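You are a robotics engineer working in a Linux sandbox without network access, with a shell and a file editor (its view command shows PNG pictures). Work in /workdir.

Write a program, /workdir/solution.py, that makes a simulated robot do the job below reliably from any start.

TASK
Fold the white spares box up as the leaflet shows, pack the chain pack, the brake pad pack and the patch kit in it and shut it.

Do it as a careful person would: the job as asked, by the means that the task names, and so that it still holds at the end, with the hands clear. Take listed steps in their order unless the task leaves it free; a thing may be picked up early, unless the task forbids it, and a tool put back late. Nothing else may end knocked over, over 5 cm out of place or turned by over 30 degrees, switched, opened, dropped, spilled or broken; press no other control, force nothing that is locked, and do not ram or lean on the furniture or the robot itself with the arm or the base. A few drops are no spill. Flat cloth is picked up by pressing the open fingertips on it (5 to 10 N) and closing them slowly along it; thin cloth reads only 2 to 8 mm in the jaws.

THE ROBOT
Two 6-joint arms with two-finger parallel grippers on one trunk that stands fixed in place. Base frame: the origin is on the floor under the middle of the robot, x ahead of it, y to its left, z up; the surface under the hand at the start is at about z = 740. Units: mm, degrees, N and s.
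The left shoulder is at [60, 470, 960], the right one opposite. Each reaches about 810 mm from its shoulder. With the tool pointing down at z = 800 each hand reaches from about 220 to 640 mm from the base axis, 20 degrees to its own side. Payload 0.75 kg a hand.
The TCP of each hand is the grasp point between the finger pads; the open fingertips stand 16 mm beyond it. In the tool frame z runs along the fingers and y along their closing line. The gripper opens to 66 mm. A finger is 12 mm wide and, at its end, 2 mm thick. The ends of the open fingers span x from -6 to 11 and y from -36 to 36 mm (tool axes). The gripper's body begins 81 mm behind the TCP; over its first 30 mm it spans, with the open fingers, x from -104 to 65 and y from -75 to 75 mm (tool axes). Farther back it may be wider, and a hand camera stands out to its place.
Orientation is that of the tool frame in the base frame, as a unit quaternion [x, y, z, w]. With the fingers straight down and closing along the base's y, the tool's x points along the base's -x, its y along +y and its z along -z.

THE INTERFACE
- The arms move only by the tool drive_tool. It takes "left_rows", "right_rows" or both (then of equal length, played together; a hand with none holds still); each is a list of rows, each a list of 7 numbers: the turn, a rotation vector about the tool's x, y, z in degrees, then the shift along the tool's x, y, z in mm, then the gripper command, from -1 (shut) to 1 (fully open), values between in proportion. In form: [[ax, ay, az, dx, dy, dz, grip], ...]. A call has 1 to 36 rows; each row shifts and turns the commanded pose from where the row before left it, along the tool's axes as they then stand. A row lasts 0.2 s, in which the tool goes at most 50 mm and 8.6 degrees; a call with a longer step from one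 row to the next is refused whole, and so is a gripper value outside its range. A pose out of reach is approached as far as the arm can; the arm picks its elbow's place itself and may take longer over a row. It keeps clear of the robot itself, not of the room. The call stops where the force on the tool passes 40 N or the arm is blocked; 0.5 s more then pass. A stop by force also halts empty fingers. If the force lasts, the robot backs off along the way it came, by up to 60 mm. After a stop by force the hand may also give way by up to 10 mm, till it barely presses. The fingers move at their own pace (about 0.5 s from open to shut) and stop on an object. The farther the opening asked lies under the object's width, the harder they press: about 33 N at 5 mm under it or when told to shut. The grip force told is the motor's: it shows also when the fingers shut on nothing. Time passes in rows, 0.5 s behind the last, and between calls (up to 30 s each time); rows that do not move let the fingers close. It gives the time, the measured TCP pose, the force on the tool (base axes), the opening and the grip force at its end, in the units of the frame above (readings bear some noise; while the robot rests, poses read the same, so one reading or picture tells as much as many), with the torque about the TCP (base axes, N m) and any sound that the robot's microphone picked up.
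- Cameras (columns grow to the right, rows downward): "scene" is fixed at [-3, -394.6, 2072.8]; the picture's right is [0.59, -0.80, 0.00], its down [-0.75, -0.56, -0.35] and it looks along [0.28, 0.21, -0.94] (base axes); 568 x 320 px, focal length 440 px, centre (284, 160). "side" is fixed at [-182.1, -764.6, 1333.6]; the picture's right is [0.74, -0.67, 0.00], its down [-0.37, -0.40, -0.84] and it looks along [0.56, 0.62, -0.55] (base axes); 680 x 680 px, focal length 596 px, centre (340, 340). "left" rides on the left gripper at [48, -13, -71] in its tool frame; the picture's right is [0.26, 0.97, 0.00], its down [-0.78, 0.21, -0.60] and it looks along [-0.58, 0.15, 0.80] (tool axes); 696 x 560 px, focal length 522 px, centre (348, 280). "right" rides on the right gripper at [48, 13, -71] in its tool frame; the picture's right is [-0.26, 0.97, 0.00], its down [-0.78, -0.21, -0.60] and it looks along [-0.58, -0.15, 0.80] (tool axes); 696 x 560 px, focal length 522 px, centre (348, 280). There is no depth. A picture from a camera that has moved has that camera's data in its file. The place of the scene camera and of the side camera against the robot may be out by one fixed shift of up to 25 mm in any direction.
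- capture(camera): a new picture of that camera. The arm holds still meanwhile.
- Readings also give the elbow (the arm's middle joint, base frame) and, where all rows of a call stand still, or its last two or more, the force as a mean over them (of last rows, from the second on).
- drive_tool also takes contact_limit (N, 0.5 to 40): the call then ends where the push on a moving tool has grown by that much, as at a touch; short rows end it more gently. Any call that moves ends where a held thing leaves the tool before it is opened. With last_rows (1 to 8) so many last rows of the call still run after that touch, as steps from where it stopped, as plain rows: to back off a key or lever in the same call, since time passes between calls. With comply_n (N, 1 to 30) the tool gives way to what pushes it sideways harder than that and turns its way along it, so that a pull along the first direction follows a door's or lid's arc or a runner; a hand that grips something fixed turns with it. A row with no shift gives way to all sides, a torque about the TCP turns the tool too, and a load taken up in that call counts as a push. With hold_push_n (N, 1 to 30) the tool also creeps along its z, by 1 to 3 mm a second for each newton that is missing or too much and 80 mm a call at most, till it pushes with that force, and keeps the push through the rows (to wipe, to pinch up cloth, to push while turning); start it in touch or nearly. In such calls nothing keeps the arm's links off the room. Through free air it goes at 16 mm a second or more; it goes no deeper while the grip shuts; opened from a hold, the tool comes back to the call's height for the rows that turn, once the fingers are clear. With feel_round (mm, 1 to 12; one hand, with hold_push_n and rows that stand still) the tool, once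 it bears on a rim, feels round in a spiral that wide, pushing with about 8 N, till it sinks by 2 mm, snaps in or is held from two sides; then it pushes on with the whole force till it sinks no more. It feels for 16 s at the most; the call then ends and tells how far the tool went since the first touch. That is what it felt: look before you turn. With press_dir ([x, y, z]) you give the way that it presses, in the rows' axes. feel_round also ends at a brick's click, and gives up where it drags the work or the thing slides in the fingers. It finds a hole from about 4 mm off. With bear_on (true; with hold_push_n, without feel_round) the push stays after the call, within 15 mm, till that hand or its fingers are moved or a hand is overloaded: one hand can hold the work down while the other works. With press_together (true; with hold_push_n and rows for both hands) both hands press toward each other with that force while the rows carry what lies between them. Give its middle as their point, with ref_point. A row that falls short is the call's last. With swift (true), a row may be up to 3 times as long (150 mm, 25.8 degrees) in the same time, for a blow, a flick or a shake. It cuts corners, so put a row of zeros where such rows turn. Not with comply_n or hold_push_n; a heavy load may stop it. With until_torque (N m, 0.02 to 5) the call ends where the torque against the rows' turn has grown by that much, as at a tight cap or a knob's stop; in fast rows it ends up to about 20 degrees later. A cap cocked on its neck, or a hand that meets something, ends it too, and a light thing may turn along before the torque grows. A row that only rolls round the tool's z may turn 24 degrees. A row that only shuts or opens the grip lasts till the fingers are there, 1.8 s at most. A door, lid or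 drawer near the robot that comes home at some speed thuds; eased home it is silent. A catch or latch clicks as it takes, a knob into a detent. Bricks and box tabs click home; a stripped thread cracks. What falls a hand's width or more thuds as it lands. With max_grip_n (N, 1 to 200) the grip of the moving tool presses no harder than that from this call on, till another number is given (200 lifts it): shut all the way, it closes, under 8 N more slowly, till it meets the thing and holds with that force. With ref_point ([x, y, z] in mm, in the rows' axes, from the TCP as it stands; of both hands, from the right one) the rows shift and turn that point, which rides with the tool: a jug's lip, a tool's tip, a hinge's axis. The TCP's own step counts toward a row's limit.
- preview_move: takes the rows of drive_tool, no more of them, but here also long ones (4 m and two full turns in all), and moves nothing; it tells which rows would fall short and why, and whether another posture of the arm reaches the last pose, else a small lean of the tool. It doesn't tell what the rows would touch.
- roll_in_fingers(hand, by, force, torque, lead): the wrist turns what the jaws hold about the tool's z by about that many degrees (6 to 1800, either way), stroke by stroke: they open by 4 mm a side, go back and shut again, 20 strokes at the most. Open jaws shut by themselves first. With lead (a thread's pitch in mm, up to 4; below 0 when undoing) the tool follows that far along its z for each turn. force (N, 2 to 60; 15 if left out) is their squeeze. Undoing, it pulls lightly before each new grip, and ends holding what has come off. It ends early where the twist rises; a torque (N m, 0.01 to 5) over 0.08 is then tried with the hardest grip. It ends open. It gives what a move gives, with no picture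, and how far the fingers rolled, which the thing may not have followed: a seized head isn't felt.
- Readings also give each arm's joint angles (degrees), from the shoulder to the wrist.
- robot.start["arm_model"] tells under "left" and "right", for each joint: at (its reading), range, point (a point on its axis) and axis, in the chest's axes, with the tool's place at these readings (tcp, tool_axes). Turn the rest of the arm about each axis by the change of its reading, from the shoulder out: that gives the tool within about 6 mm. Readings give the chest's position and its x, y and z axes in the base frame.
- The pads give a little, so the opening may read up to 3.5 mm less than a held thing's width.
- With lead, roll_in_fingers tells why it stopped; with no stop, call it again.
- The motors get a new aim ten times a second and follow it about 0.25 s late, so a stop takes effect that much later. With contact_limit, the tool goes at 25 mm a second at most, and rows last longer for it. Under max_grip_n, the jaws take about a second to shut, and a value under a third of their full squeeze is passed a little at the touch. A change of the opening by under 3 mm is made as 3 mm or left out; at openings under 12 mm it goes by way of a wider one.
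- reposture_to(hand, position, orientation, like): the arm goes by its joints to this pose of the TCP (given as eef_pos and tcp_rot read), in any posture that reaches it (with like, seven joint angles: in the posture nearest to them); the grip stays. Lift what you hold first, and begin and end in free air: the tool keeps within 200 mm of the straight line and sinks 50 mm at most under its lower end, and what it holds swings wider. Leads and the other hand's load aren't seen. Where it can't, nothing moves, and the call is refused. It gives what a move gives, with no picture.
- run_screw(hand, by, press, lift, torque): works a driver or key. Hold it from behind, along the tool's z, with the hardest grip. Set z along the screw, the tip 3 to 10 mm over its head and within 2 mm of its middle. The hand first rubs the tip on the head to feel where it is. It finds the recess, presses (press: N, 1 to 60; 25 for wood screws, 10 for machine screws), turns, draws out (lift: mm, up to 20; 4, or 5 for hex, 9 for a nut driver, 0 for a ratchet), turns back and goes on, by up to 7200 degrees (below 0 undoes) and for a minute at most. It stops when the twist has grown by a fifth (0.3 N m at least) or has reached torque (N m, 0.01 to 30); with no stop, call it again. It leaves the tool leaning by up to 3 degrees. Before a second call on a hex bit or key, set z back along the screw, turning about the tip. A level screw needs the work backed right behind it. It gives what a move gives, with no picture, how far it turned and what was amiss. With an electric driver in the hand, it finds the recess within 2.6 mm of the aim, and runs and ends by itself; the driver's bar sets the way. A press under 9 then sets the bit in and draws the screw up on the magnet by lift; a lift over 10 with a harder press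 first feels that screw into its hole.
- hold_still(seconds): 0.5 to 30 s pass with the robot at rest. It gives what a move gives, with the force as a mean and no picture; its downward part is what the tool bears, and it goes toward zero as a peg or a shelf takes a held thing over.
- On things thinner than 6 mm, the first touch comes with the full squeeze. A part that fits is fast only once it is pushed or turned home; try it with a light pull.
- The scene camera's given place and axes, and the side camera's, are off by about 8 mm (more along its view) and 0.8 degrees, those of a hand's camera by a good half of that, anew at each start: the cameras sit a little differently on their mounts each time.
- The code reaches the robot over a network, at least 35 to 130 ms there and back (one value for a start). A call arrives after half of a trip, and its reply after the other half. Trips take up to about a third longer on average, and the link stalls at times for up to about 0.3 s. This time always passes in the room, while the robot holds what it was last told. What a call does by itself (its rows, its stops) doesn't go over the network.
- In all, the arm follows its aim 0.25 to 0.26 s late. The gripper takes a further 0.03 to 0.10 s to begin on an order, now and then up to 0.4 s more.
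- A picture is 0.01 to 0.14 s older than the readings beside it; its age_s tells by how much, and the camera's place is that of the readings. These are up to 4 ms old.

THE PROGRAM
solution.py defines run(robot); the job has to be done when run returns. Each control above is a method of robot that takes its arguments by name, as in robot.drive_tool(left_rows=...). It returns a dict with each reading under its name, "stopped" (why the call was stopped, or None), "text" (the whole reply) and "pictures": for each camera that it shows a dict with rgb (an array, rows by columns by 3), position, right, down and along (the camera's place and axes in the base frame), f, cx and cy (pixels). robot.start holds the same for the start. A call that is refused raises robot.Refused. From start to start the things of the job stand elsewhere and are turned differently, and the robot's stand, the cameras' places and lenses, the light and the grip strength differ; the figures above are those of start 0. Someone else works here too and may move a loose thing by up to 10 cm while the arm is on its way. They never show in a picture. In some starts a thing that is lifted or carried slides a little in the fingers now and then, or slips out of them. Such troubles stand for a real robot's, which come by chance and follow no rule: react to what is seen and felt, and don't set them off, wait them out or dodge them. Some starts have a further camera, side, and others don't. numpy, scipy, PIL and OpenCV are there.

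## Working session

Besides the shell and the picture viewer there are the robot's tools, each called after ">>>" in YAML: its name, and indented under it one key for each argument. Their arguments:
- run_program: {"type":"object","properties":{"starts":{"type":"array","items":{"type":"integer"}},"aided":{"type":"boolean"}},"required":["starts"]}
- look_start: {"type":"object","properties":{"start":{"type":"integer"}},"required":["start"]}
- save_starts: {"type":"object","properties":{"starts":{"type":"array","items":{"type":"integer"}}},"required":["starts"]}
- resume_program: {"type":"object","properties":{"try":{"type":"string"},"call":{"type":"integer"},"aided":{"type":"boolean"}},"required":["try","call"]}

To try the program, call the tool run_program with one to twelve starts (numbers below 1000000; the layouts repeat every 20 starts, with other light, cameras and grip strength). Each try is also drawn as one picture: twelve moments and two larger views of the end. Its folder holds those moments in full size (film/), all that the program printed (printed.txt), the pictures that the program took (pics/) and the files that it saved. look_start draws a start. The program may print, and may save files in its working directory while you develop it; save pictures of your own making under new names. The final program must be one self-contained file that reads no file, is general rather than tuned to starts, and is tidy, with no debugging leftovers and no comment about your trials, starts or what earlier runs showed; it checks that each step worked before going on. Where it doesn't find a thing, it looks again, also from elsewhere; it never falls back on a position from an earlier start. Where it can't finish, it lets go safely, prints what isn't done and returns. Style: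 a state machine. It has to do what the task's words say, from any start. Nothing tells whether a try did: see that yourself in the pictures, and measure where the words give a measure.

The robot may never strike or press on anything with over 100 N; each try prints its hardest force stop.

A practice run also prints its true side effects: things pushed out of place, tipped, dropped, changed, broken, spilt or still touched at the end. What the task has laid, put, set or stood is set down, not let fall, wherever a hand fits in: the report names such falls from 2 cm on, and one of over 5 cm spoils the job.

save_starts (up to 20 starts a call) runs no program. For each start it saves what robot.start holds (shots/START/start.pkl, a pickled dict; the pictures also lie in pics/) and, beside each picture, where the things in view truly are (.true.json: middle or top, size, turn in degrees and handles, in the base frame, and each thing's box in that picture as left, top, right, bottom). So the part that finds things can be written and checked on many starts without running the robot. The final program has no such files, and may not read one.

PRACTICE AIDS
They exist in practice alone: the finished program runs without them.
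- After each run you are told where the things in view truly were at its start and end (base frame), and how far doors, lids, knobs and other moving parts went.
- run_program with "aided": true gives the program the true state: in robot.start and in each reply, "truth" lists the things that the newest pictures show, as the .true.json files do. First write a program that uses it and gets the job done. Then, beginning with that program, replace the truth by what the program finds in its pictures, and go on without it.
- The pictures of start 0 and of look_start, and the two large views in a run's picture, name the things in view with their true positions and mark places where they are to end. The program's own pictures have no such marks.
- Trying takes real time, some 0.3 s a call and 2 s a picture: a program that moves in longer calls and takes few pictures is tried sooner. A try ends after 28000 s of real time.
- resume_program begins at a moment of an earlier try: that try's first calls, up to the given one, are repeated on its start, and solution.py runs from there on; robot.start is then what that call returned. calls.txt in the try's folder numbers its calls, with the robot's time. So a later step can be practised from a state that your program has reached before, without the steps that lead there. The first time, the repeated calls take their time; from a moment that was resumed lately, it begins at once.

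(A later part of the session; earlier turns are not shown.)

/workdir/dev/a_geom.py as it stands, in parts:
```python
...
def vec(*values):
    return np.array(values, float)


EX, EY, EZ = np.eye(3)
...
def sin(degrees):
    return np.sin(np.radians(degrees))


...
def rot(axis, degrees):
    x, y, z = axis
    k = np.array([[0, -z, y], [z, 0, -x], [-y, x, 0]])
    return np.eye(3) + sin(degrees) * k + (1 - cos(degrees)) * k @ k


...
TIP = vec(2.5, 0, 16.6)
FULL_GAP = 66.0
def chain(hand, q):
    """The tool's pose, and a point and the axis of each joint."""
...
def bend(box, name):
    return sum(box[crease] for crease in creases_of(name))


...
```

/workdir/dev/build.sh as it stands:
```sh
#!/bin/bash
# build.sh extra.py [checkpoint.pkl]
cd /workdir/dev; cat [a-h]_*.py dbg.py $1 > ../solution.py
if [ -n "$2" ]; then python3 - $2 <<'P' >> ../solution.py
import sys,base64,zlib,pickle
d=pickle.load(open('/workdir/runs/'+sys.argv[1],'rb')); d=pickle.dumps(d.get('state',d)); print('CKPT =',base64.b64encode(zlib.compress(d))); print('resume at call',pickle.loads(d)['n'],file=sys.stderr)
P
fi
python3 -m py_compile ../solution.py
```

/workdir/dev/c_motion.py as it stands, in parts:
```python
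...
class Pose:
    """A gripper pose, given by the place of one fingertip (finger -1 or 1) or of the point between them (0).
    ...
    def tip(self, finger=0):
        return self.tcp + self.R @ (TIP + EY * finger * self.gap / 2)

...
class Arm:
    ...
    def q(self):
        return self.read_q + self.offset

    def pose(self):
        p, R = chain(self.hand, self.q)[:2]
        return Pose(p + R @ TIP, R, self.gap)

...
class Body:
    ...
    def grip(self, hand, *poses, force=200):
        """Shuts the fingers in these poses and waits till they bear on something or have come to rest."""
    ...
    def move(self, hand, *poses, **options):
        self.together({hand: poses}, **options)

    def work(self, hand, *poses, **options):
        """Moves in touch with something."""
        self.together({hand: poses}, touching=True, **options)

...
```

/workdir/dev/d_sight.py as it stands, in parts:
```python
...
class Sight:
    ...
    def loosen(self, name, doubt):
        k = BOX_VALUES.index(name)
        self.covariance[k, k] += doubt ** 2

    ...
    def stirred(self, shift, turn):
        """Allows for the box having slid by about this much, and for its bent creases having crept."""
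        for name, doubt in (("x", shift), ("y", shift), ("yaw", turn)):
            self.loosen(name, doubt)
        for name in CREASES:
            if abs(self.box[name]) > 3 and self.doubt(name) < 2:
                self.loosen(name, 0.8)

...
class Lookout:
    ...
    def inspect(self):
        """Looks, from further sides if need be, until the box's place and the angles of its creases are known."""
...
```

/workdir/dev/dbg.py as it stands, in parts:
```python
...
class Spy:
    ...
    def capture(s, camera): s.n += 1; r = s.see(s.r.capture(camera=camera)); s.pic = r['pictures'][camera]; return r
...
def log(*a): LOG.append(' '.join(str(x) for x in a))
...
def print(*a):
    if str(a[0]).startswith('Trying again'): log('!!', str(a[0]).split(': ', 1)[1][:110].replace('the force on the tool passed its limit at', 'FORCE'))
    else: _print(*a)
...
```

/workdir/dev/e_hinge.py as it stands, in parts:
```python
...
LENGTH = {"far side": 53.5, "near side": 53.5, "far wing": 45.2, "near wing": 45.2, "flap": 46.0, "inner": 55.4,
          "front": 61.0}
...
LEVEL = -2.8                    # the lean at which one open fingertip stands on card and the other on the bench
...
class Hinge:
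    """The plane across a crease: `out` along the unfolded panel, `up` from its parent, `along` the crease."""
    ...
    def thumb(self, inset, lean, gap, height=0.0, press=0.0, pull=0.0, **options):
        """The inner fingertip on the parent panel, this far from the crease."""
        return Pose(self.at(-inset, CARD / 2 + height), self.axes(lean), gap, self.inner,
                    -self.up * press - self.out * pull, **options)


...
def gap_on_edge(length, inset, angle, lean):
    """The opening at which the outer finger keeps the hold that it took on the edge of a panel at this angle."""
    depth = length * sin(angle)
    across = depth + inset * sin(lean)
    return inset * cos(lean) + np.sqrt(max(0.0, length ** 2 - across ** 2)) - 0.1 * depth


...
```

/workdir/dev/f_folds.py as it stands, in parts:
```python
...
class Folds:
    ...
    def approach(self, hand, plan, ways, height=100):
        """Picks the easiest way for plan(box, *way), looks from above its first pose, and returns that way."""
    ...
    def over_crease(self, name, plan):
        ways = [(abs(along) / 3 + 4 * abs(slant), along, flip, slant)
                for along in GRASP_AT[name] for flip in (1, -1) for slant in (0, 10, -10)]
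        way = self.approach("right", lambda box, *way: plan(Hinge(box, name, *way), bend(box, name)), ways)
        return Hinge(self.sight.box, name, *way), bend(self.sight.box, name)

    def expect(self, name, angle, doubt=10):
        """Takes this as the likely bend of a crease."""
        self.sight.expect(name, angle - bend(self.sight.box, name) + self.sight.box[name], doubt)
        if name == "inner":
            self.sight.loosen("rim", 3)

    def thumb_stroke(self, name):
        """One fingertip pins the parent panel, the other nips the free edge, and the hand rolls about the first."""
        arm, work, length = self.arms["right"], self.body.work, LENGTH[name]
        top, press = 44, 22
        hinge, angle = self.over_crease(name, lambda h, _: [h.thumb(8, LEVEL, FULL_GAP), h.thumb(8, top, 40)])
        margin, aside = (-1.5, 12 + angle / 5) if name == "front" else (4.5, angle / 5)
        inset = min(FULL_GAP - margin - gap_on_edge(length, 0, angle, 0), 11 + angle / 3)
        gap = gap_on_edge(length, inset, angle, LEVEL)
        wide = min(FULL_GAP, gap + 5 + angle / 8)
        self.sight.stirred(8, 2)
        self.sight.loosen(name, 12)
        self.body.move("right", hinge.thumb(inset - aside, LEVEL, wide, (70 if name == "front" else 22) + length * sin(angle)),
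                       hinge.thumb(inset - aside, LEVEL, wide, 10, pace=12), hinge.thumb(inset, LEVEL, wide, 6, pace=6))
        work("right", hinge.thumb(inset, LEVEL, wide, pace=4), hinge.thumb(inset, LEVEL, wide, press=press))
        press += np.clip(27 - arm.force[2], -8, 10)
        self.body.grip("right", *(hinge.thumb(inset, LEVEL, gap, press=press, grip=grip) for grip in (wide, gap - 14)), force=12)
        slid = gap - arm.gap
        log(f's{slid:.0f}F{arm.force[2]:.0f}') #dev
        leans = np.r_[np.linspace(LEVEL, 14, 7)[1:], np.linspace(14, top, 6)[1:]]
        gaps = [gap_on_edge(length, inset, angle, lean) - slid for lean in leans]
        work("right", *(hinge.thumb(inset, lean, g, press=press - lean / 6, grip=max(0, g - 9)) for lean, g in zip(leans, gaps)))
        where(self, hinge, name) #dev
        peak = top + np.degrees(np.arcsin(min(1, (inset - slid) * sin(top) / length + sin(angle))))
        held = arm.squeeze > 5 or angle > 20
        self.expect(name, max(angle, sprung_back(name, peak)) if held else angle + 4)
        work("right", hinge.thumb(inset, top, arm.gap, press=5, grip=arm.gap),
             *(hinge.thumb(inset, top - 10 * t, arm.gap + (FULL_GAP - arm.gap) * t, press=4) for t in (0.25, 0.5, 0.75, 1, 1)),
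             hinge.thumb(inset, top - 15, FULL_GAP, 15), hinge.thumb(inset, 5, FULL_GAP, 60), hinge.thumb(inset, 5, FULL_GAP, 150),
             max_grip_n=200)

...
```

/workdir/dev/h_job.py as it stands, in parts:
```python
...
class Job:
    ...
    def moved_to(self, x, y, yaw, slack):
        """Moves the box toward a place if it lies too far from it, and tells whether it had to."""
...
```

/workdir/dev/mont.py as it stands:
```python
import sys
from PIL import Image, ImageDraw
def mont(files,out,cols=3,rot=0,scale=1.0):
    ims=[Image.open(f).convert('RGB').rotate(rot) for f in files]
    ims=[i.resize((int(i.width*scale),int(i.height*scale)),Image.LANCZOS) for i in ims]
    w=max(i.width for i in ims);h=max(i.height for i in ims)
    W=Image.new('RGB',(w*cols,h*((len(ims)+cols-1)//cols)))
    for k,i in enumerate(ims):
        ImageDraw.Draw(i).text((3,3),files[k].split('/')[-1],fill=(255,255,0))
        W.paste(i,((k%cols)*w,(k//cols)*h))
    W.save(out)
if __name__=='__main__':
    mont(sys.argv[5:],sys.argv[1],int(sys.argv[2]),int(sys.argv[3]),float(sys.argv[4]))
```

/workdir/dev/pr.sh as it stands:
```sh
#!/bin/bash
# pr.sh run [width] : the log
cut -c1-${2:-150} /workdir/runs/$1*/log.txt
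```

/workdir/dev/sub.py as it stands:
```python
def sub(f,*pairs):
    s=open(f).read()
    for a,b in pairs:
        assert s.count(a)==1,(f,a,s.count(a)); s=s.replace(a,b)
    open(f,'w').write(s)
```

```bash
cd /workdir/dev; ./pr.sh 093 1200 | tr ';' '\n' | head -38
```

```text
406  >   air:0 g63.1 N0 A-13,5.9 O2.3 F0,2 b0
 down:0 g63.2 N0 A-12,1.2 O-1.6 F2,27 b0
 nip:0 g56.3 N10 A-12,1.2 O-0.9 F3,15 b0
 0:4 g56.2 N12 A-12,1.0 O1.6 F5,16 b0
 3:7 g56.0 N12 A-12,1.3 O4.1 F4,18 b0
 6:10 g55.8 N15 A-12,0.6 O6.0 F5,17 b0
 dw:11 g55.6 N15 A-12,1.2 O7.0 F5,16 b0
 8:14 g55.4 N14 A-12,0.7 O8.7 F6,17 b0
 dw:14 g55.2 N14 A-12,1.1 O9.3 F6,17 b0
 11:2 g41.0 N0 A-9,1.3 O9.1 F3,16 b0
 dw:2 g41.2 N0 A-9,1.2 O9.1 F1,15 b0
 14:2 g41.3 N0 A-9,1.5 O11.3 F3,14 b0
 dw:2 g41.1 N0 A-9,1.0 O10.8 F4,14 b0
 20:2 g41.0 N0 A-9,1.5 O15.1 F6,11 b0
 dw:2 g40.6 N0 A-9,1.2 O14.8 F6,11 b-0
 26:2 g40.7 N0 A-8,1.7 O19.2 F4,12 b-0
 32:2 g40.8 N0 A-8,2.7 O24.0 F4,11 b-1
 38:2 g36.9 N0 A-8,2.8 O25.4 F-2,26 b-1
 44:2 g36.5 N0 A-8,3.1 O28.2 F0,24 b-1
 end:2 g65.5 N0 A-11,151.7 O157.3 F-0,-4 b-2

425  > x=385 FW=5  air:2 g62.5 N0 A-12,6.6 O3.4 F0,1 b0
 down:2 g62.3 N0 A-12,1.4 O-1.6 F0,28 b0
 nip:2 g57.5 N10 A-12,1.0 O-1.7 F2,18 b0
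 0:5 g57.2 N13 A-12,1.3 O1.3 F2,17 b0
 3:9 g56.9 N12 A-12,1.0 O3.8 F2,15 b0
 6:12 g56.9 N12 A-12,0.9 O6.3 F3,15 b0
 8:16 g56.7 N11 A-12,1.0 O9.0 F3,15 b0
 11:20 g56.4 N10 A-11,1.3 O12.2 F4,13 b0
 14:5 g48.9 N0 A-9,1.3 O13.2 F3,9 b-1
 20:5 g48.8 N0 A-8,1.9 O18.4 F6,8 b-1
 26:5 g46.5 N0 A-8,2.1 O22.4 F5,8 b-2
 32:5 g46.8 N0 A-10,3.3 O27.8 F3,5 b-2
 38:5 g45.8 N0 A-10,3.0 O30.8 F-1,20 b-2
 44:5 g45.5 N0 A-10,3.4 O34.7 F-1,20 b-2
 end:5 g65.9 N0 A-13,150.0 O155.6 F-1,-3 b-3

x=385 y=-143 yaw=-19 FBE=94 FS=89 FW=5 NBE=92 FFE=90 front=90 NS=89 inner=96 rim=83 NFE=90
```

```bash
cd /workdir/dev; sed -n '/^def symmetric/,/^class Box/p' a_geom.py; cat > z.py <<'E'
STOP='done'
def stroke(job, name, way=None, inset0=11, press=22, force=12, pull=0, level=LEVEL, twist=0, pics=False, rise=24):
    self = job.folds; arm, work, length = self.arms["right"], self.body.work, LENGTH[name]; top = 44
    if way: self.approach("right", lambda box, *w: [Hinge(box, name, *w).thumb(8, LEVEL, FULL_GAP)], [(0, *way)]); hinge, angle = Hinge(self.sight.box, name, *way), bend(self.sight.box, name)
    else: hinge, angle = self.over_crease(name, lambda h, _: [h.thumb(8, LEVEL, FULL_GAP), h.thumb(8, top, 40)])
    if twist: hinge.out = rot(EZ, twist) @ hinge.out
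    log(self.cost, f'pull{pull} tw{twist}', 'q', arm.q.round())
    inset = min(FULL_GAP - 4.5 - gap_on_edge(length, 0, angle, 0), inset0 + angle / 3)
    gap = gap_on_edge(length, inset, angle, level); wide = min(FULL_GAP, gap + 5 + angle / 8)
    self.sight.stirred(8, 2); self.sight.loosen(name, 12)
    T = self.body.robot.T; a0 = T[name]
    def w(): log(f"{T[name]:.0f}/g{arm.gap:.1f}N{arm.squeeze:.0f}F{arm.force@hinge.out:.0f},{arm.force[2]:.0f}")
    self.body.move("right", hinge.thumb(inset, level, wide, 22), hinge.thumb(inset, level, wide, 10, pace=12), hinge.thumb(inset, level, wide, 6, pace=6))
    work("right", hinge.thumb(inset, level, wide, pace=4), hinge.thumb(inset, level, wide, press=press))
    press += np.clip(27 - arm.force[2], -8, 10)
    self.body.grip("right", *(hinge.thumb(inset, level, gap, press=press, pull=pull, grip=g) for g in (wide, gap - 14)), force=force); w()
    slid = gap - arm.gap
    for k, lean in enumerate(np.arange(3, 30, 2.5)):
        g = gap_on_edge(length, inset, angle, lean) - slid; before = T[name]
        work("right", hinge.thumb(inset, lean, g, press=press - lean / 6, pull=pull, grip=max(0, g - 9))); w()
        if pics and k == 2: Image.fromarray(self.body.robot.capture(camera='right')['pictures']['right']['rgb']).save(f'hold_{name[0]}.png')
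        if T[name] < before or T[name] - a0 > rise: break
    self.expect(name, a0 + 4, 6)
    work("right", hinge.thumb(inset, lean, FULL_GAP, press=5), hinge.thumb(inset, 5, FULL_GAP, 60), hinge.thumb(inset, 5, FULL_GAP, 150), max_grip_n=200)
    job.lookout.inspect()
def begin(job):
    stroke(job, 'far wing', pics=True)
    stroke(job, 'far wing', pull=9)
    stroke(job, 'far wing', pull=-6)
    while job.moved_to(400, -140, 6, 25): job.lookout.inspect()
    stroke(job, 'near wing', pics=True)
    return True
E
./build.sh z.py 090_start16/ck_fw.pkl
```

```text
def symmetric(half):
    return half + [(-u, v) for u, v in reversed(half)]


def make_panels():
    """name: (parent, a point on its crease, the crease's axis, outline in the flat blank)."""
    panels = {
        "base": (None, (0, 0), EX, symmetric([(96.5, -81.5), (96.5, 81.5)])),
        "front": ("base", (0, 81.5), EX, symmetric([(97.8, 81.5), (97.8, 134.8)])),
        "rim": ("front", (0, 134.8), EX, symmetric([(94.3, 134.8), (94.3, 141.4)])),
        "inner": ("rim", (0, 141.4), EX, symmetric([(94.2, 141.4), (91.4, 193.5), (71, 193.5), (68, 196.4),
                                                    (38, 196.4), (35, 193.5)])),
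        "back": ("base", (0, -81.5), -EX, symmetric([(96.5, -134.5), (96.5, -81.5)])),
        "lid": ("back", (0, -134.5), -EX, symmetric([(92.5, -288), (92.5, -134.5)])),
        "flap": ("lid", (0, -288), -EX, symmetric([(76, -334), (88.2, -288)]))}
    wing = [(92.5, -282.3), (137.7, -264.8), (137.7, -191), (125.5, -168), (114.4, -153), (101.4, -143), (92.5, -140)]
    side = [(96.5, -78.2), (150, -78.2), (150, 78.2), (96.5, 78.2)]
    ear = [(99, 78.2), (148.3, 78.2), (148.3, 118.8), (138.2, 139), (99, 139)]
    for name, s in (("far", 1), ("near", -1)):
        def mirrored(outline, t=1):
            return [(s * u, t * v) for u, v in outline][::s * t]
        panels[name + " side"] = ("base", (s * 96.5, 0), -s * EY, mirrored(side))
        panels[name + " front ear"] = (name + " side", (s * 124, 78.2), EX, mirrored(ear))
        panels[name + " back ear"] = (name + " side", (s * 124, -78.2), -EX, mirrored(ear, -1))
        panels[name + " wing"] = ("lid", (s * 92.5, -211), -s * EY, mirrored(wing))
    return {name: (parent, vec(*point, CARD / 2), axis, np.array(outline, float))
            for name, (parent, point, axis, outline) in panels.items()}


PANELS = make_panels()
CREASES = [name for name in PANELS if name != "base"]
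SLOTS = [np.array([(s * 53.3 + du, v) for du, v in ((-18.2, 73.3), (-18.2, 77.6), (18.2, 77.6), (18.2, 73.3))])
         for s in (-1, 1)]


class Box:resume at call 383
```

>>> resume_program:
  try: "090_start16"
  call: 383
  aided: true

```text
start 16: the program ran to its end; ended at 1012 s after 67 calls; force stops 0; side effects: none; picture: runs/094_start16/film.png
truly, at the start (base frame, mm): white spares box middle [375.0, -236.0, 741.0], turned -178.0 degrees; chain pack middle [466.0, 63.0, 759.0], turned -94.0 degrees; white spares box inside top [375.0, -237.0, 743.0], turned -178.0 degrees; brake pad pack middle [379.0, 71.0, 758.0], turned -97.0 degrees; patch kit middle [294.0, 79.0, 758.0], turned -101.0 degrees; white spares box left back ear middle [502.0, -338.0, 741.0], turned to 0.0 degrees (shut 90.0, open 0.0); white spares box back wall middle [379.0, -344.0, 741.0], turned to -0.0 degrees (shut 90.0, open 0.0); white spares box left side middle [498.0, -231.0, 741.0], turned to 0.0 degrees (shut 90.0, open 0.0); spares board middle [379.0, 71.0, 744.0], turned -95.0 degrees; white spares box left lid wing middle [496.0, -446.0, 741.0], turned to 0.0 degrees (shut 90.0, open 0.0); white spares box lid middle [383.0, -447.0, 741.0], turned to 0.0 degrees (shut 90.0, open 0.0); box leaflet middle [693.0, -220.0, 873.0], turned -89.0 degrees; white spares box right back ear middle [256.0, -348.0, 741.0], turned to 0.0 degrees (shut 90.0, open 0.0); white spares box left front ear middle [494.0, -123.0, 741.0], turned to -0.0 degrees (shut 90.0, open 0.0); white spares box front wall middle [371.0, -127.0, 741.0], turned to -0.0 degrees (shut 90.0, open 0.0); white spares box right side middle [252.0, -240.0, 741.0], turned to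 0.0 degrees (shut 90.0, open 0.0)
truly, at the end (base frame, mm): white spares box middle [394.0, -142.0, 742.0], turned -177.0 degrees; chain pack middle [466.0, 63.0, 759.0], turned -94.0 degrees; white spares box inside top [395.0, -144.0, 743.0], turned -177.0 degrees; brake pad pack middle [379.0, 71.0, 758.0], turned -97.0 degrees; patch kit middle [294.0, 79.0, 758.0], turned -101.0 degrees; white spares box right lid wing middle [294.0, -363.0, 744.0], turned to 7.0 degrees (shut 90.0, open 0.0); white spares box lid middle [406.0, -353.0, 741.0], turned to 0.0 degrees (shut 90.0, open 0.0); white spares box right back ear middle [331.0, -223.0, 768.0], turned to 92.5 degrees (shut 90.0, open 0.0); white spares box lid flap middle [411.0, -452.0, 742.0], turned to 0.1 degrees (shut 90.0, open 0.0); white spares box back wall middle [400.0, -250.0, 742.0], turned to -0.0 degrees (shut 90.0, open 0.0); white spares box right side middle [298.0, -148.0, 768.0], turned to 89.4 degrees (shut 90.0, open 0.0); white spares box left back ear middle [466.0, -215.0, 768.0], turned to 93.9 degrees (shut 90.0, open 0.0); white spares box left lid wing middle [518.0, -351.0, 744.0], turned to 7.8 degrees (shut 90.0, open 0.0); spares board middle [379.0, 71.0, 744.0], turned -95.0 degrees; white spares box wall top middle [390.0, -64.0, 795.0], turned to 83.4 degrees (shut 90.0, open 0.0); white spares box left side middle [491.0, -137.0, 768.0], turned to 89.4 degrees (shut 90.0, open 0.0)
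truly, parts that move: white spares box left back ear turns from 90 (shut) to 0 (open) degrees: 0 at the start, 0 to 93.9 on the way, 93.9 at the end; white spares box back wall turns from 90 (shut) to 0 (open) degrees: -0 at the start, -0.1 to -0 on the way, -0 at the end; white spares box left side turns from 90 (shut) to 0 (open) degrees: 0 at the start, 0 to 89.5 on the way, 89.4 at the end; white spares box left lid wing turns from 90 (shut) to 0 (open) degrees: 0 at the start, 0 to 26.9 on the way, 7.8 at the end; white spares box lid turns from 90 (shut) to 0 (open) degrees: 0 at the start, 0 to 0 on the way, 0 at the end; white spares box right back ear turns from 90 (shut) to 0 (open) degrees: 0 at the start, 0 to 92.5 on the way, 92.5 at the end; white spares box left front ear turns from 90 (shut) to 0 (open) degrees: -0 at the start, -0 to 89.6 on the way, 89.6 at the end; white spares box front wall turns from 90 (shut) to 0 (open) degrees: -0 at the start, -0 to 89.5 on the way, 89.5 at the end
```

```bash
cd /workdir/dev; ./pr.sh 094 400 | head -8; python3 mont.py /tmp/m.png 2 0 1 ../runs/094_start16/hold_f.png ../runs/094_start16/hold_n.png
```

```text
396  >   [112 17 -1 0] pull0 tw0 q [ 11.  18. 105.   1.  59. -63.] 1/g54.7N10F3,15 8/g54.3N12F6,12 10/g54.3N12F4,13 13/g54.1N12F5,12 16/g54.0N12F5,11 1/g45.8N0F4,12
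412  > x=377 y=-138 FW=7  [110 17 -1 0] pull9 tw0 q [ 11.  17. 107.   2.  57. -62.] 1/g51.6N11F10,16 7/g50.1N11F8,15 9/g49.8N11F10,14 12/g49.7N12F8,16 15/g49.5N12F9,15 18/g49.3N12F6,18 21/g49.1N12F6,19 24/g49.0N11F3,22 27/g48.8N11F1,23
424  > yaw=-20  [110 17 -1 0] pull-6 tw0 q [ 12.  16. 110.   2.  57. -61.] 7/g59.4N10F-4,21 15/g58.9N12F-3,18 18/g58.8N11F-3,16 21/g58.2N10F-2,15 8/g51.2N0F0,10
432 carry  > x=391 y=-143 yaw=3 
448  > NW=7  [44 -17 -1 0] pull0 tw0 q [ 23.  -6. 140.  -1.  43. 110.] 1/g53.3N10F6,29 8/g53.0N12F8,27 11/g53.0N12F8,25 14/g52.6N12F6,22 17/g52.6N11F6,21 20/g52.4N10F7,21 23/g52.3N10F6,16 25/g48.0N7F5,15
x=394 y=-143 yaw=3 FBE=94 FS=89 FW=8 NBE=92 FFE=90 front=90 NS=89 NW=7 inner=96 rim=83 NFE=90
```

View /tmp/m.png

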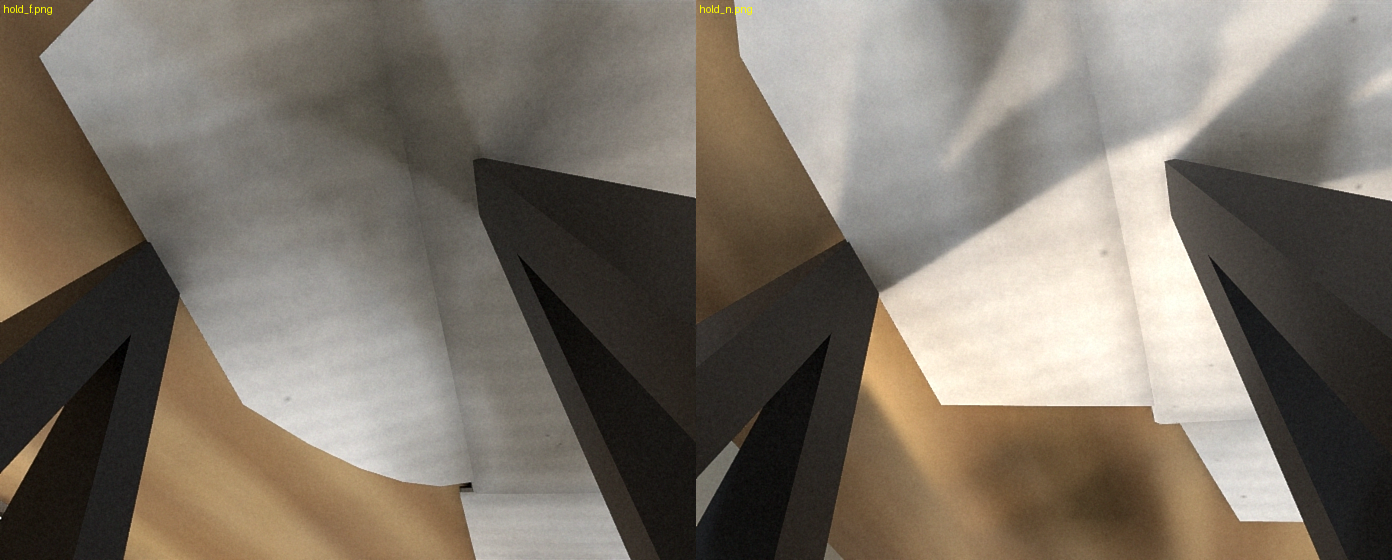

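```bash
cd /workdir/dev; cat > /tmp/e.py <<'E'
from sub import sub
sub('f_folds.py', ('''        """One fingertip pins the parent panel, the other nips the free edge, and the hand rolls about the first."""''',
'''        """One fingertip pins the parent panel, the other nips the free edge, and the hand rolls about the first.

        On a panel that lies nearly flat the hand pulls inward as well, which presses the outer finger harder on the edge.
        """'''),
('''        top, press = 44, 22
''','''        top, press = 44, 22
'''),
('''        gap = gap_on_edge(length, inset, angle, LEVEL)
''','''        gap, pull = gap_on_edge(length, inset, angle, LEVEL), 9 * (angle < 18 and name != "front")
'''),
('''press=press, grip=grip) for grip in (wide, gap - 14)), force=12)''','''press=press, pull=pull / 2, grip=grip)
                                  for grip in (wide, gap - 14)), force=12)'''),
('''        work("right", *(hinge.thumb(inset, lean, g, press=press - lean / 6, grip=max(0, g - 9)) for lean, g in zip(leans, gaps)))
''','''        work("right", *(hinge.thumb(inset, lean, g, press=press - lean / 6, pull=pull * np.interp(lean, (0, 8, 26), (0.7, 1.1, 1.4)),
                                    grip=max(0, g - 9)) for lean, g in zip(leans, gaps)))
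'''),
('''        work("right", hinge.thumb(inset, top, arm.gap, press=5, grip=arm.gap),
''','''        inset += pull
        work("right", hinge.thumb(inset, top, arm.gap, press=5, grip=arm.gap),
'''))
E
PYTHONPATH=. python3 /tmp/e.py; cat > z.py <<'E'
STOP='lid'
E
./build.sh z.py 090_start16/ck_fw.pkl
```

```text
resume at call 383
```

>>> resume_program:
  try: "090_start16"
  call: 383
  aided: true

```text
start 16: the program ran to its end; ended at 1353 s after 195 calls; force stops 0; side effects: none; picture: runs/095_start16/film.png
truly, at the start (base frame, mm): white spares box middle [375.0, -236.0, 741.0], turned -178.0 degrees; chain pack middle [466.0, 63.0, 759.0], turned -94.0 degrees; white spares box inside top [375.0, -237.0, 743.0], turned -178.0 degrees; brake pad pack middle [379.0, 71.0, 758.0], turned -97.0 degrees; patch kit middle [294.0, 79.0, 758.0], turned -101.0 degrees; white spares box left back ear middle [502.0, -338.0, 741.0], turned to 0.0 degrees (shut 90.0, open 0.0); white spares box back wall middle [379.0, -344.0, 741.0], turned to -0.0 degrees (shut 90.0, open 0.0); white spares box left side middle [498.0, -231.0, 741.0], turned to 0.0 degrees (shut 90.0, open 0.0); spares board middle [379.0, 71.0, 744.0], turned -95.0 degrees; white spares box left lid wing middle [496.0, -446.0, 741.0], turned to 0.0 degrees (shut 90.0, open 0.0); white spares box lid middle [383.0, -447.0, 741.0], turned to 0.0 degrees (shut 90.0, open 0.0); box leaflet middle [693.0, -220.0, 873.0], turned -89.0 degrees; white spares box right back ear middle [256.0, -348.0, 741.0], turned to 0.0 degrees (shut 90.0, open 0.0); white spares box left front ear middle [494.0, -123.0, 741.0], turned to -0.0 degrees (shut 90.0, open 0.0); white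 spares box front wall middle [371.0, -127.0, 741.0], turned to -0.0 degrees (shut 90.0, open 0.0); white spares box right side middle [252.0, -240.0, 741.0], turned to 0.0 degrees (shut 90.0, open 0.0)
truly, at the end (base frame, mm): white spares box middle [379.0, -137.0, 742.0], turned 180.0 degrees; chain pack middle [466.0, 63.0, 759.0], turned -94.0 degrees; white spares box inside top [379.0, -138.0, 743.0], turned 180.0 degrees; brake pad pack middle [379.0, 71.0, 758.0], turned -97.0 degrees; patch kit middle [294.0, 79.0, 758.0], turned -101.0 degrees; white spares box right lid wing middle [288.0, -351.0, 762.0], turned to 95.2 degrees (shut 90.0, open 0.0); white spares box lid flap middle [378.0, -429.0, 763.0], turned to 78.6 degrees (shut 90.0, open 0.0); white spares box lid middle [378.0, -348.0, 741.0], turned to 0.0 degrees (shut 90.0, open 0.0); white spares box right back ear middle [311.0, -213.0, 768.0], turned to 92.2 degrees (shut 90.0, open 0.0); white spares box left lid wing middle [469.0, -352.0, 762.0], turned to 94.3 degrees (shut 90.0, open 0.0); spares board middle [379.0, 71.0, 744.0], turned -95.0 degrees; white spares box back wall middle [379.0, -245.0, 742.0], turned to -0.0 degrees (shut 90.0, open 0.0); white spares box left back ear middle [446.0, -213.0, 768.0], turned to 93.5 degrees (shut 90.0, open 0.0); white spares box wall top middle [379.0, -58.0, 795.0], turned to 83.5 degrees (shut 90.0, open 0.0); white spares box right side middle [282.0, -136.0, 768.0], turned to 89.6 degrees (shut 90.0, open 0.0); white spares box front wall middle [379.0, -55.0, 768.0], turned to 89.5 degrees (shut 90.0, open 0.0)
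truly, parts that move: white spares box left back ear turns from 90 (shut) to 0 (open) degrees: 0 at the start, 0 to 93.9 on the way, 93.5 at the end; white spares box back wall turns from 90 (shut) to 0 (open) degrees: -0 at the start, -0.1 to 0.2 on the way, -0 at the end; white spares box left side turns from 90 (shut) to 0 (open) degrees: 0 at the start, 0 to 89.5 on the way, 89.4 at the end; white spares box left lid wing turns from 90 (shut) to 0 (open) degrees: 0 at the start, 0 to 158.6 on the way, 94.3 at the end; white spares box lid turns from 90 (shut) to 0 (open) degrees: 0 at the start, 0 to 0.1 on the way, 0 at the end; white spares box right back ear turns from 90 (shut) to 0 (open) degrees: 0 at the start, 0 to 92.5 on the way, 92.2 at the end; white spares box left front ear turns from 90 (shut) to 0 (open) degrees: -0 at the start, -0 to 89.6 on the way, 89.6 at the end; white spares box front wall turns from 90 (shut) to 0 (open) degrees: -0 at the start, -0 to 89.5 on the way, 89.5 at the end
The box is folded, packed and shut.
```

```bash
cd /workdir/dev; ./pr.sh 095 130
```

```text
383  >  
393 thumb FW  > FW=4  s1F14 4/g39/N0/A-14/F31
402 thumb FW  > x=372 y=-134 yaw=-20 FW=25  s1F18 52/g44/N6/A-9/F25
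411 thumb FW  > x=368 y=-128 yaw=-23 FW=33  s1F20 72/g36/N10/A-14/F19
419 carry  > x=385 y=-140 yaw=-20 
428 thumb FW  > FW=73  s12F19 143/g11/N2/A-17/F14
436 fold_ FW  > FW=95  a50 pk160 158/g28/N0/A-49/F6
444 carry  > x=390 yaw=1 
454 thumb NW  > x=395  s0F30 0/g44/N0/A-28/F6
463 thumb NW  > x=405  s1F32 1/g42/N0/A-22/F15
472 thumb NW  > x=414 yaw=4 NW=3  s2F23 3/g39/N0/A-25/F8
481 thumb NW  > x=428  s2F26 2/g41/N0/A-25/F10
489 carry  > x=397 
498 thumb NW  > x=413 yaw=7 NW=21  s1F20 45/g43/N5/A-19/F18
507 thumb NW  > x=417 NW=51  s3F26 99/g34/N0/A-15/F15
515 carry  > x=397 
523 fold_ NW  > x=403 NW=71  a36 pk150 124/g23/N2/A-31/F11
531 fold_ NW  > NW=95  a50 pk163 160/g26/N0/A-46/F12
== flap @533 t=1251
539 carry  > x=381 y=-144 yaw=1 
548 thumb flap  > x=385 y=-130 flap=24  s0F19 54/g48/N10/A-15/F27
557 thumb flap  > y=-109 flap=36  s2F19 73/g36/N6/A-10/F12
565 carry  > x=376 y=-139 
575 thumb flap  > flap=79  s13F25 153/g9/N3/A-18/F17
== lid @577 t=1346
== done @577 t=1346
x=379 y=-137 yaw=-0 FBE=94 FS=89 FW=94 NBE=92 FFE=90 front=90 NS=90 NW=95 flap=79 inner=96 rim=84 NFE=90
```

```bash
cd /workdir/dev; cat > z.py <<'E'
STOP='done'
def stroke(job, name, inset0=11, press=22, force=12, pull=0, level=LEVEL, rise=24, step=1.0, bite=9):
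    self = job.folds; arm, work, length = self.arms["right"], self.body.work, LENGTH[name]; top = 44
    hinge, angle = self.over_crease(name, lambda h, _: [h.thumb(8, LEVEL, FULL_GAP), h.thumb(8, top, 40)])
    inset = min(FULL_GAP - 4.5 - gap_on_edge(length, 0, angle, 0), inset0 + angle / 3)
    gap = gap_on_edge(length, inset, angle, level); wide = min(FULL_GAP, gap + 5 + angle / 8)
    self.sight.stirred(8, 2); self.sight.loosen(name, 12)
    T = self.body.robot.T; a0 = T[name]
    def w(lean):
        P = arm.pose(); d, e = P.tip(hinge.inner) - hinge.origin, P.tip(hinge.outer) - hinge.origin
        log(f"{lean:.0f}: {T[name]:.1f} off{length*sin(T[name])-e@hinge.up:.1f} g{arm.gap:.1f} N{arm.squeeze:.0f} A{d@hinge.out:.1f},{d@hinge.axis:.1f} ax{(e-d)@hinge.axis:.1f} F{arm.force@hinge.out:.0f},{arm.force@hinge.axis:.0f},{arm.force[2]:.0f} tz{self.body.robot.last['right_wrist_torque'][2]:.2f} lid{T['lid']:.1f};")
    self.body.move("right", hinge.thumb(inset, level, wide, 22), hinge.thumb(inset, level, wide, 10, pace=12), hinge.thumb(inset, level, wide, 6, pace=6))
    work("right", hinge.thumb(inset, level, wide, pace=4), hinge.thumb(inset, level, wide, press=press))
    press += np.clip(27 - arm.force[2], -8, 10)
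    self.body.grip("right", *(hinge.thumb(inset, level, gap, press=press, pull=pull, grip=g) for g in (wide, gap - 14)), force=force); w(level)
    slid = gap - arm.gap
    for k, lean in enumerate(np.r_[1, 4, np.arange(6, 30, step)]):
        g = gap_on_edge(length, inset, angle, lean) - slid; before = T[name]
        work("right", hinge.thumb(inset, lean, g, press=press - lean / 6, pull=pull, grip=max(0, g - bite))); w(lean)
        if T[name] < before - 3 or T[name] - a0 > rise: break
    self.expect(name, a0 + 4, 6)
    work("right", hinge.thumb(inset, lean, FULL_GAP, press=5), hinge.thumb(inset, 5, FULL_GAP, 60), hinge.thumb(inset, 5, FULL_GAP, 150), max_grip_n=200)
    job.lookout.inspect()
def begin(job):
    stroke(job, 'far wing')
    stroke(job, 'far wing', force=6, press=26)
    stroke(job, 'far wing', force=200, bite=4)
    return True
E
./build.sh z.py 090_start16/ck_fw.pkl
```

```text
resume at call 383
```

>>> resume_program:
  try: "090_start16"
  call: 383
  aided: true

```text
start 16: the program ran to its end; ended at 975 s after 53 calls; force stops 0; side effects: none; picture: runs/096_start16/film.png
truly, at the start (base frame, mm): white spares box middle [375.0, -236.0, 741.0], turned -178.0 degrees; chain pack middle [466.0, 63.0, 759.0], turned -94.0 degrees; white spares box inside top [375.0, -237.0, 743.0], turned -178.0 degrees; brake pad pack middle [379.0, 71.0, 758.0], turned -97.0 degrees; patch kit middle [294.0, 79.0, 758.0], turned -101.0 degrees; white spares box left back ear middle [502.0, -338.0, 741.0], turned to 0.0 degrees (shut 90.0, open 0.0); white spares box back wall middle [379.0, -344.0, 741.0], turned to -0.0 degrees (shut 90.0, open 0.0); white spares box left side middle [498.0, -231.0, 741.0], turned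 to 0.0 degrees (shut 90.0, open 0.0); spares board middle [379.0, 71.0, 744.0], turned -95.0 degrees; white spares box left lid wing middle [496.0, -446.0, 741.0], turned to 0.0 degrees (shut 90.0, open 0.0); white spares box lid middle [383.0, -447.0, 741.0], turned to 0.0 degrees (shut 90.0, open 0.0); box leaflet middle [693.0, -220.0, 873.0], turned -89.0 degrees; white spares box right back ear middle [256.0, -348.0, 741.0], turned to 0.0 degrees (shut 90.0, open 0.0); white spares box left front ear middle [494.0, -123.0, 741.0], turned to -0.0 degrees (shut 90.0, open 0.0); white spares box front wall middle [371.0, -127.0, 741.0], turned to -0.0 degrees (shut 90.0, open 0.0); white spares box right side middle [252.0, -240.0, 741.0], turned to 0.0 degrees (shut 90.0, open 0.0)
truly, at the end (base frame, mm): white spares box middle [378.0, -136.0, 742.0], turned 159.0 degrees; chain pack middle [466.0, 63.0, 759.0], turned -94.0 degrees; white spares box inside top [378.0, -137.0, 743.0], turned 159.0 degrees; brake pad pack middle [379.0, 71.0, 758.0], turned -97.0 degrees; patch kit middle [294.0, 79.0, 758.0], turned -101.0 degrees; white spares box left lid wing middle [408.0, -376.0, 744.0], turned to 7.2 degrees (shut 90.0, open 0.0); white spares box lid middle [304.0, -334.0, 741.0], turned to 0.0 degrees (shut 90.0, open 0.0); white spares box left back ear middle [414.0, -231.0, 768.0], turned to 93.9 degrees (shut 90.0, open 0.0); white spares box lid flap middle [269.0, -426.0, 742.0], turned to 0.1 degrees (shut 90.0, open 0.0); white spares box back wall middle [340.0, -237.0, 742.0], turned to -0.0 degrees (shut 90.0, open 0.0); white spares box left side middle [469.0, -170.0, 768.0], turned to 89.5 degrees (shut 90.0, open 0.0); white spares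 box right back ear middle [288.0, -184.0, 768.0], turned to 92.4 degrees (shut 90.0, open 0.0); white spares box right lid wing middle [197.0, -297.0, 742.0], turned to 0.6 degrees (shut 90.0, open 0.0); spares board middle [379.0, 71.0, 744.0], turned -95.0 degrees; box leaflet middle [693.0, -220.0, 873.0], turned -89.0 degrees; white spares box left front ear middle [469.0, -86.0, 768.0], turned to 89.6 degrees (shut 90.0, open 0.0)
truly, parts that move: white spares box left back ear turns from 90 (shut) to 0 (open) degrees: 0 at the start, 0 to 93.9 on the way, 93.9 at the end; white spares box back wall turns from 90 (shut) to 0 (open) degrees: -0 at the start, -0.1 to -0 on the way, -0 at the end; white spares box left side turns from 90 (shut) to 0 (open) degrees: 0 at the start, 0 to 89.5 on the way, 89.5 at the end; white spares box left lid wing turns from 90 (shut) to 0 (open) degrees: 0 at the start, 0 to 23.9 on the way, 7.2 at the end; white spares box lid turns from 90 (shut) to 0 (open) degrees: 0 at the start, 0 to 0.1 on the way, 0 at the end; white spares box right back ear turns from 90 (shut) to 0 (open) degrees: 0 at the start, 0 to 92.5 on the way, 92.4 at the end; white spares box left front ear turns from 90 (shut) to 0 (open) degrees: -0 at the start, -0 to 89.6 on the way, 89.6 at the end; white spares box front wall turns from 90 (shut) to 0 (open) degrees: -0 at the start, -0 to 89.5 on the way, 89.5 at the end
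```

```bash
cd /workdir/dev; ./pr.sh 096 1500 | tr ';' '\n' | sed 's/ lid0.0//' | head -50
```

```text
393  >   -3: 0.5 off1.5 g54.9 N10 A-10.1,0.1 ax-0.3 F4,-0,13 tz0.07
 1: 5.2 off1.5 g54.7 N12 A-9.8,-0.2 ax-0.3 F5,-1,13 tz0.12
 4: 8.6 off1.9 g54.5 N12 A-9.6,0.3 ax-0.2 F4,-1,12 tz0.08
 6: 0.2 off-6.1 g47.3 N0 A-7.6,0.4 ax-0.3 F5,-1,10 tz0.02

407  > x=385  -3: 0.5 off1.8 g56.9 N7 A-11.4,-0.2 ax-0.1 F2,-1,18 tz-0.11
 1: 4.7 off1.8 g56.9 N7 A-11.1,-0.1 ax-0.1 F3,-1,16 tz-0.09
 4: 9.0 off2.2 g56.8 N7 A-11.9,0.2 ax-0.1 F3,-3,14 tz0.01
 6: 11.4 off1.2 g56.6 N6 A-10.6,-0.0 ax-0.1 F5,-3,12 tz0.04
 7: 12.2 off1.7 g56.6 N6 A-11.4,0.3 ax-0.0 F4,-2,13 tz0.09
 8: 13.0 off0.8 g56.6 N5 A-10.7,-0.1 ax-0.1 F4,-3,13 tz0.02
 9: 0.0 off-8.6 g47.5 N0 A-10.7,0.2 ax-0.1 F0,-2,13 tz-0.04

434  > x=378 y=-136 yaw=-21 FW=7  -3: 1.5 off1.6 g45.8 N10 A-3.9,-0.8 ax-0.1 F4,-1,16 tz-0.05 lid0.1
 1: 5.9 off1.4 g45.4 N9 A-4.4,0.1 ax0.1 F9,-3,13 tz-0.02
 4: 8.4 off1.6 g45.2 N9 A-6.3,0.3 ax0.2 F8,-3,12 tz-0.13
 6: 10.1 off1.4 g45.0 N9 A-7.2,0.7 ax0.4 F9,-2,13 tz-0.05
 7: 10.8 off1.3 g44.9 N8 A-7.0,0.6 ax0.3 F8,-2,11 tz-0.01
 8: 11.7 off1.4 g44.9 N8 A-7.5,0.9 ax0.3 F8,-2,12 tz-0.01
 9: 12.8 off0.9 g44.9 N8 A-6.9,0.8 ax0.5 F9,-2,12 tz-0.03
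 10: 13.2 off0.9 g44.7 N8 A-9.1,1.4 ax0.4 F10,-3,10 tz-0.08
 11: 14.1 off0.5 g44.6 N7 A-8.8,1.5 ax0.4 F7,-2,11 tz-0.07
 12: 15.2 off0.5 g44.6 N8 A-8.5,1.3 ax0.4 F8,-2,11 tz-0.04
 13: 16.0 off0.3 g44.5 N7 A-8.3,1.4 ax0.5 F7,-2,12 tz-0.02
 14: 17.0 off0.2 g44.5 N7 A-8.3,1.2 ax0.4 F7,-2,13 tz-0.06
 15: 17.9 off0.8 g44.5 N7 A-8.7,1.9 ax0.4 F6,-1,14 tz-0.04
 16: 19.0 off0.4 g44.5 N7 A-8.2,1.5 ax0.4 F6,-0,13 tz0.04
 17: 20.0 off0.5 g44.5 N7 A-8.1,1.9 ax0.5 F8,-1,12 tz-0.03
 18: 21.0 off0.3 g44.3 N7 A-7.9,1.5 ax0.4 F7,-1,11 tz-0.03
 19: 21.9 off-0.1 g44.3 N7 A-7.8,1.7 ax0.4 F6,-1,14 tz-0.04
 20: 22.8 off-0.4 g44.3 N6 A-7.1,1.6 ax0.5 F7,-2,12 tz-0.01
 21: 23.9 off-0.1 g44.2 N6 A-7.6,1.8 ax0.5 F8,-1,10 tz0.02
 22: 7.2 off-11.8 g40.4 N0 A-7.3,1.8 ax0.4 F5,-0,9 tz0.02

x=378 y=-136 yaw=-21 FBE=94 FS=90 FW=7 NBE=92 FFE=90 front=90 NS=89 inner=96 rim=83 NFE=90
```

```bash
cd /workdir/dev; cat > thumbs.py <<'E'
import sys,re,glob
for pat in sys.argv[1:]:
  for f in sorted(glob.glob(f'/workdir/runs/{pat}*/log.txt')):
    out={}; N=[]
    for l in open(f):
        m=re.match(r'\d+ thumb (\w+) .* s(-?\d+)F(-?\d+)(?: \(slip\))* ([-\d,]+)/g(\d+)/N(\d+)',l)
        if m:
            a=[int(x) for x in m[4].split(',')]; a=a[0] if m[1]=='front' or len(a)==1 else a[1]+a[2]
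            out.setdefault(m[1],[]).append(a)
    print(f.split('/')[3][4:].ljust(8),' '.join(f"{k}:{','.join(map(str,v))}" for k,v in out.items() if k!='front'))
E
python3 thumbs.py 082 089
```

```text
start2   FS:2,2,8,52,70,120 NS:19,67,124 inner:0,50,63
start4   FS:4,47,68,125 NS:52,87 inner:3,52 FW:4,56,92 NW:56,94 flap:56,95
start5   FS:4,14,58,108 NS:19,78 inner:0,0,1,0,0,0,9,59 FW:4,50,95 NW:54,94 flap:55,100
start6   FS:0,1,8,49,67,116 NS:50,79 inner:47,58 FW:5,49,71,144 NW:54,97 flap:46,94
start11  FS:0,4,10,53,72,126 NS:47,84 inner:9 FW:4,49,99 NW:55,103 flap:54,93
start12  FS:0,0,3,6,7,8,10,50,67,116 NS:18,74,123 inner:0,0,0,0,48 FW:3,4,7,7,7,7,7,16,64,116 NW:54,92 flap:13,61,120
start13  FS:2,11,59,98 NS:51,90 inner:48
start14  FS:0,6,48,73,118 NS:51,88 inner:49 FW:7,56,103 NW:54,93 flap:0,0,50,77
start15  FS:0,2,4,9,50,68,123 NS:50,79 inner:0,1,12 FW:2,6,54,122 NW:56,106 flap:54,96
start16  FS:0,0,0,2,2,2,6,8,50,68,118 NS:14,61,114 inner:12 FW:0,0,1,4,5,5,6,8,8,11,12,12,21,68,127 NW:47,103 flap:14,65,134
start17  FS:1,46,67,112 NS:52,86 inner:48 FW:6,60,108 NW:55,94 flap:54,90
start27  FS:2,48,70,114 NS:21,80 inner:48 FW:10,65,111 NW:57,102 flap:57,105
```

```bash
cd /workdir/dev; cat > z.py <<'E'
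STOP='done'
def stroke(job, name, inset0=11, press=22, force=12, pull=0, level=LEVEL, bite=9, probe=False):
    self = job.folds; arm, work, length = self.arms["right"], self.body.work, LENGTH[name]; top = 44
    hinge, angle = self.over_crease(name, lambda h, _: [h.thumb(8, LEVEL, FULL_GAP), h.thumb(8, top, 40)])
    inset = min(FULL_GAP - 4.5 - gap_on_edge(length, 0, angle, 0), inset0 + angle / 3)
    gap = gap_on_edge(length, inset, angle, level); wide = min(FULL_GAP, gap + 5 + angle / 8)
    self.sight.stirred(8, 2); self.sight.loosen(name, 12)
    T = self.body.robot.T; a0 = T[name]
    def w(lean):
        p, R = arm.read_pose; p0, R0 = chain('right', arm.read_q)[:2]; p1, R1 = chain('right', arm.q)[:2]
        R = R1 @ R0.T @ R; P = Pose(p + p1 - p0 + R @ TIP, R, arm.gap)
        d, e = P.tip(hinge.inner) - hinge.origin, P.tip(hinge.outer) - hinge.origin
        log(f"{lean:.1f}: {T[name]:.1f} in{d@hinge.up:.1f} out{e@hinge.up:.1f} g{arm.gap:.1f} N{arm.squeeze:.0f} F{arm.force[2]:.0f} t{vec(*self.body.robot.last['right_wrist_torque'])@hinge.axis:.2f};")
    self.body.move("right", hinge.thumb(inset, level, wide, 22), hinge.thumb(inset, level, wide, 10, pace=12), hinge.thumb(inset, level, wide, 6, pace=6))
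    work("right", hinge.thumb(inset, level, wide, pace=4), hinge.thumb(inset, level, wide, press=press))
    if probe:
        for lean in np.arange(-6, 0.1, 1): work("right", hinge.thumb(inset, lean, wide, press=press)); w(lean)
        work("right", hinge.thumb(inset, 0, wide, 20), hinge.thumb(inset, 5, FULL_GAP, 150)); job.lookout.inspect(); return
    press += np.clip(27 - arm.force[2], -8, 10)
    self.body.grip("right", *(hinge.thumb(inset, level, gap, press=press, pull=pull, grip=g) for g in (wide, gap - 14)), force=force); w(level)
    slid = gap - arm.gap
    leans = np.r_[np.linspace(level, 14, 7)[1:], np.linspace(14, top, 6)[1:]]
    work("right", *[hinge.thumb(inset, lean, g, press=press - lean / 6, pull=pull, grip=max(0, g - bite)) for lean in leans for g in [gap_on_edge(length, inset, angle, lean) - slid]]); w(top)
    self.expect(name, a0 + 12, 12)
    work("right", hinge.thumb(inset, top, arm.gap, press=5, grip=arm.gap),
         *(hinge.thumb(inset, top - 10 * t, arm.gap + (FULL_GAP - arm.gap) * t, press=4) for t in (0.25, 0.5, 0.75, 1, 1)),
         hinge.thumb(inset, top - 15, FULL_GAP, 15), hinge.thumb(inset, 5, FULL_GAP, 60), hinge.thumb(inset, 5, FULL_GAP, 150), max_grip_n=200)
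    job.lookout.inspect()
def begin(job):
    stroke(job, 'far wing', probe=True)
    stroke(job, 'far wing', level=-3.8)
    while job.moved_to(400, -140, 6, 25): job.lookout.inspect()
    stroke(job, 'near wing', probe=True)
    stroke(job, 'flap', probe=True)
    return True
E
./build.sh z.py 090_start16/ck_fw.pkl
```

```text
resume at call 383
```

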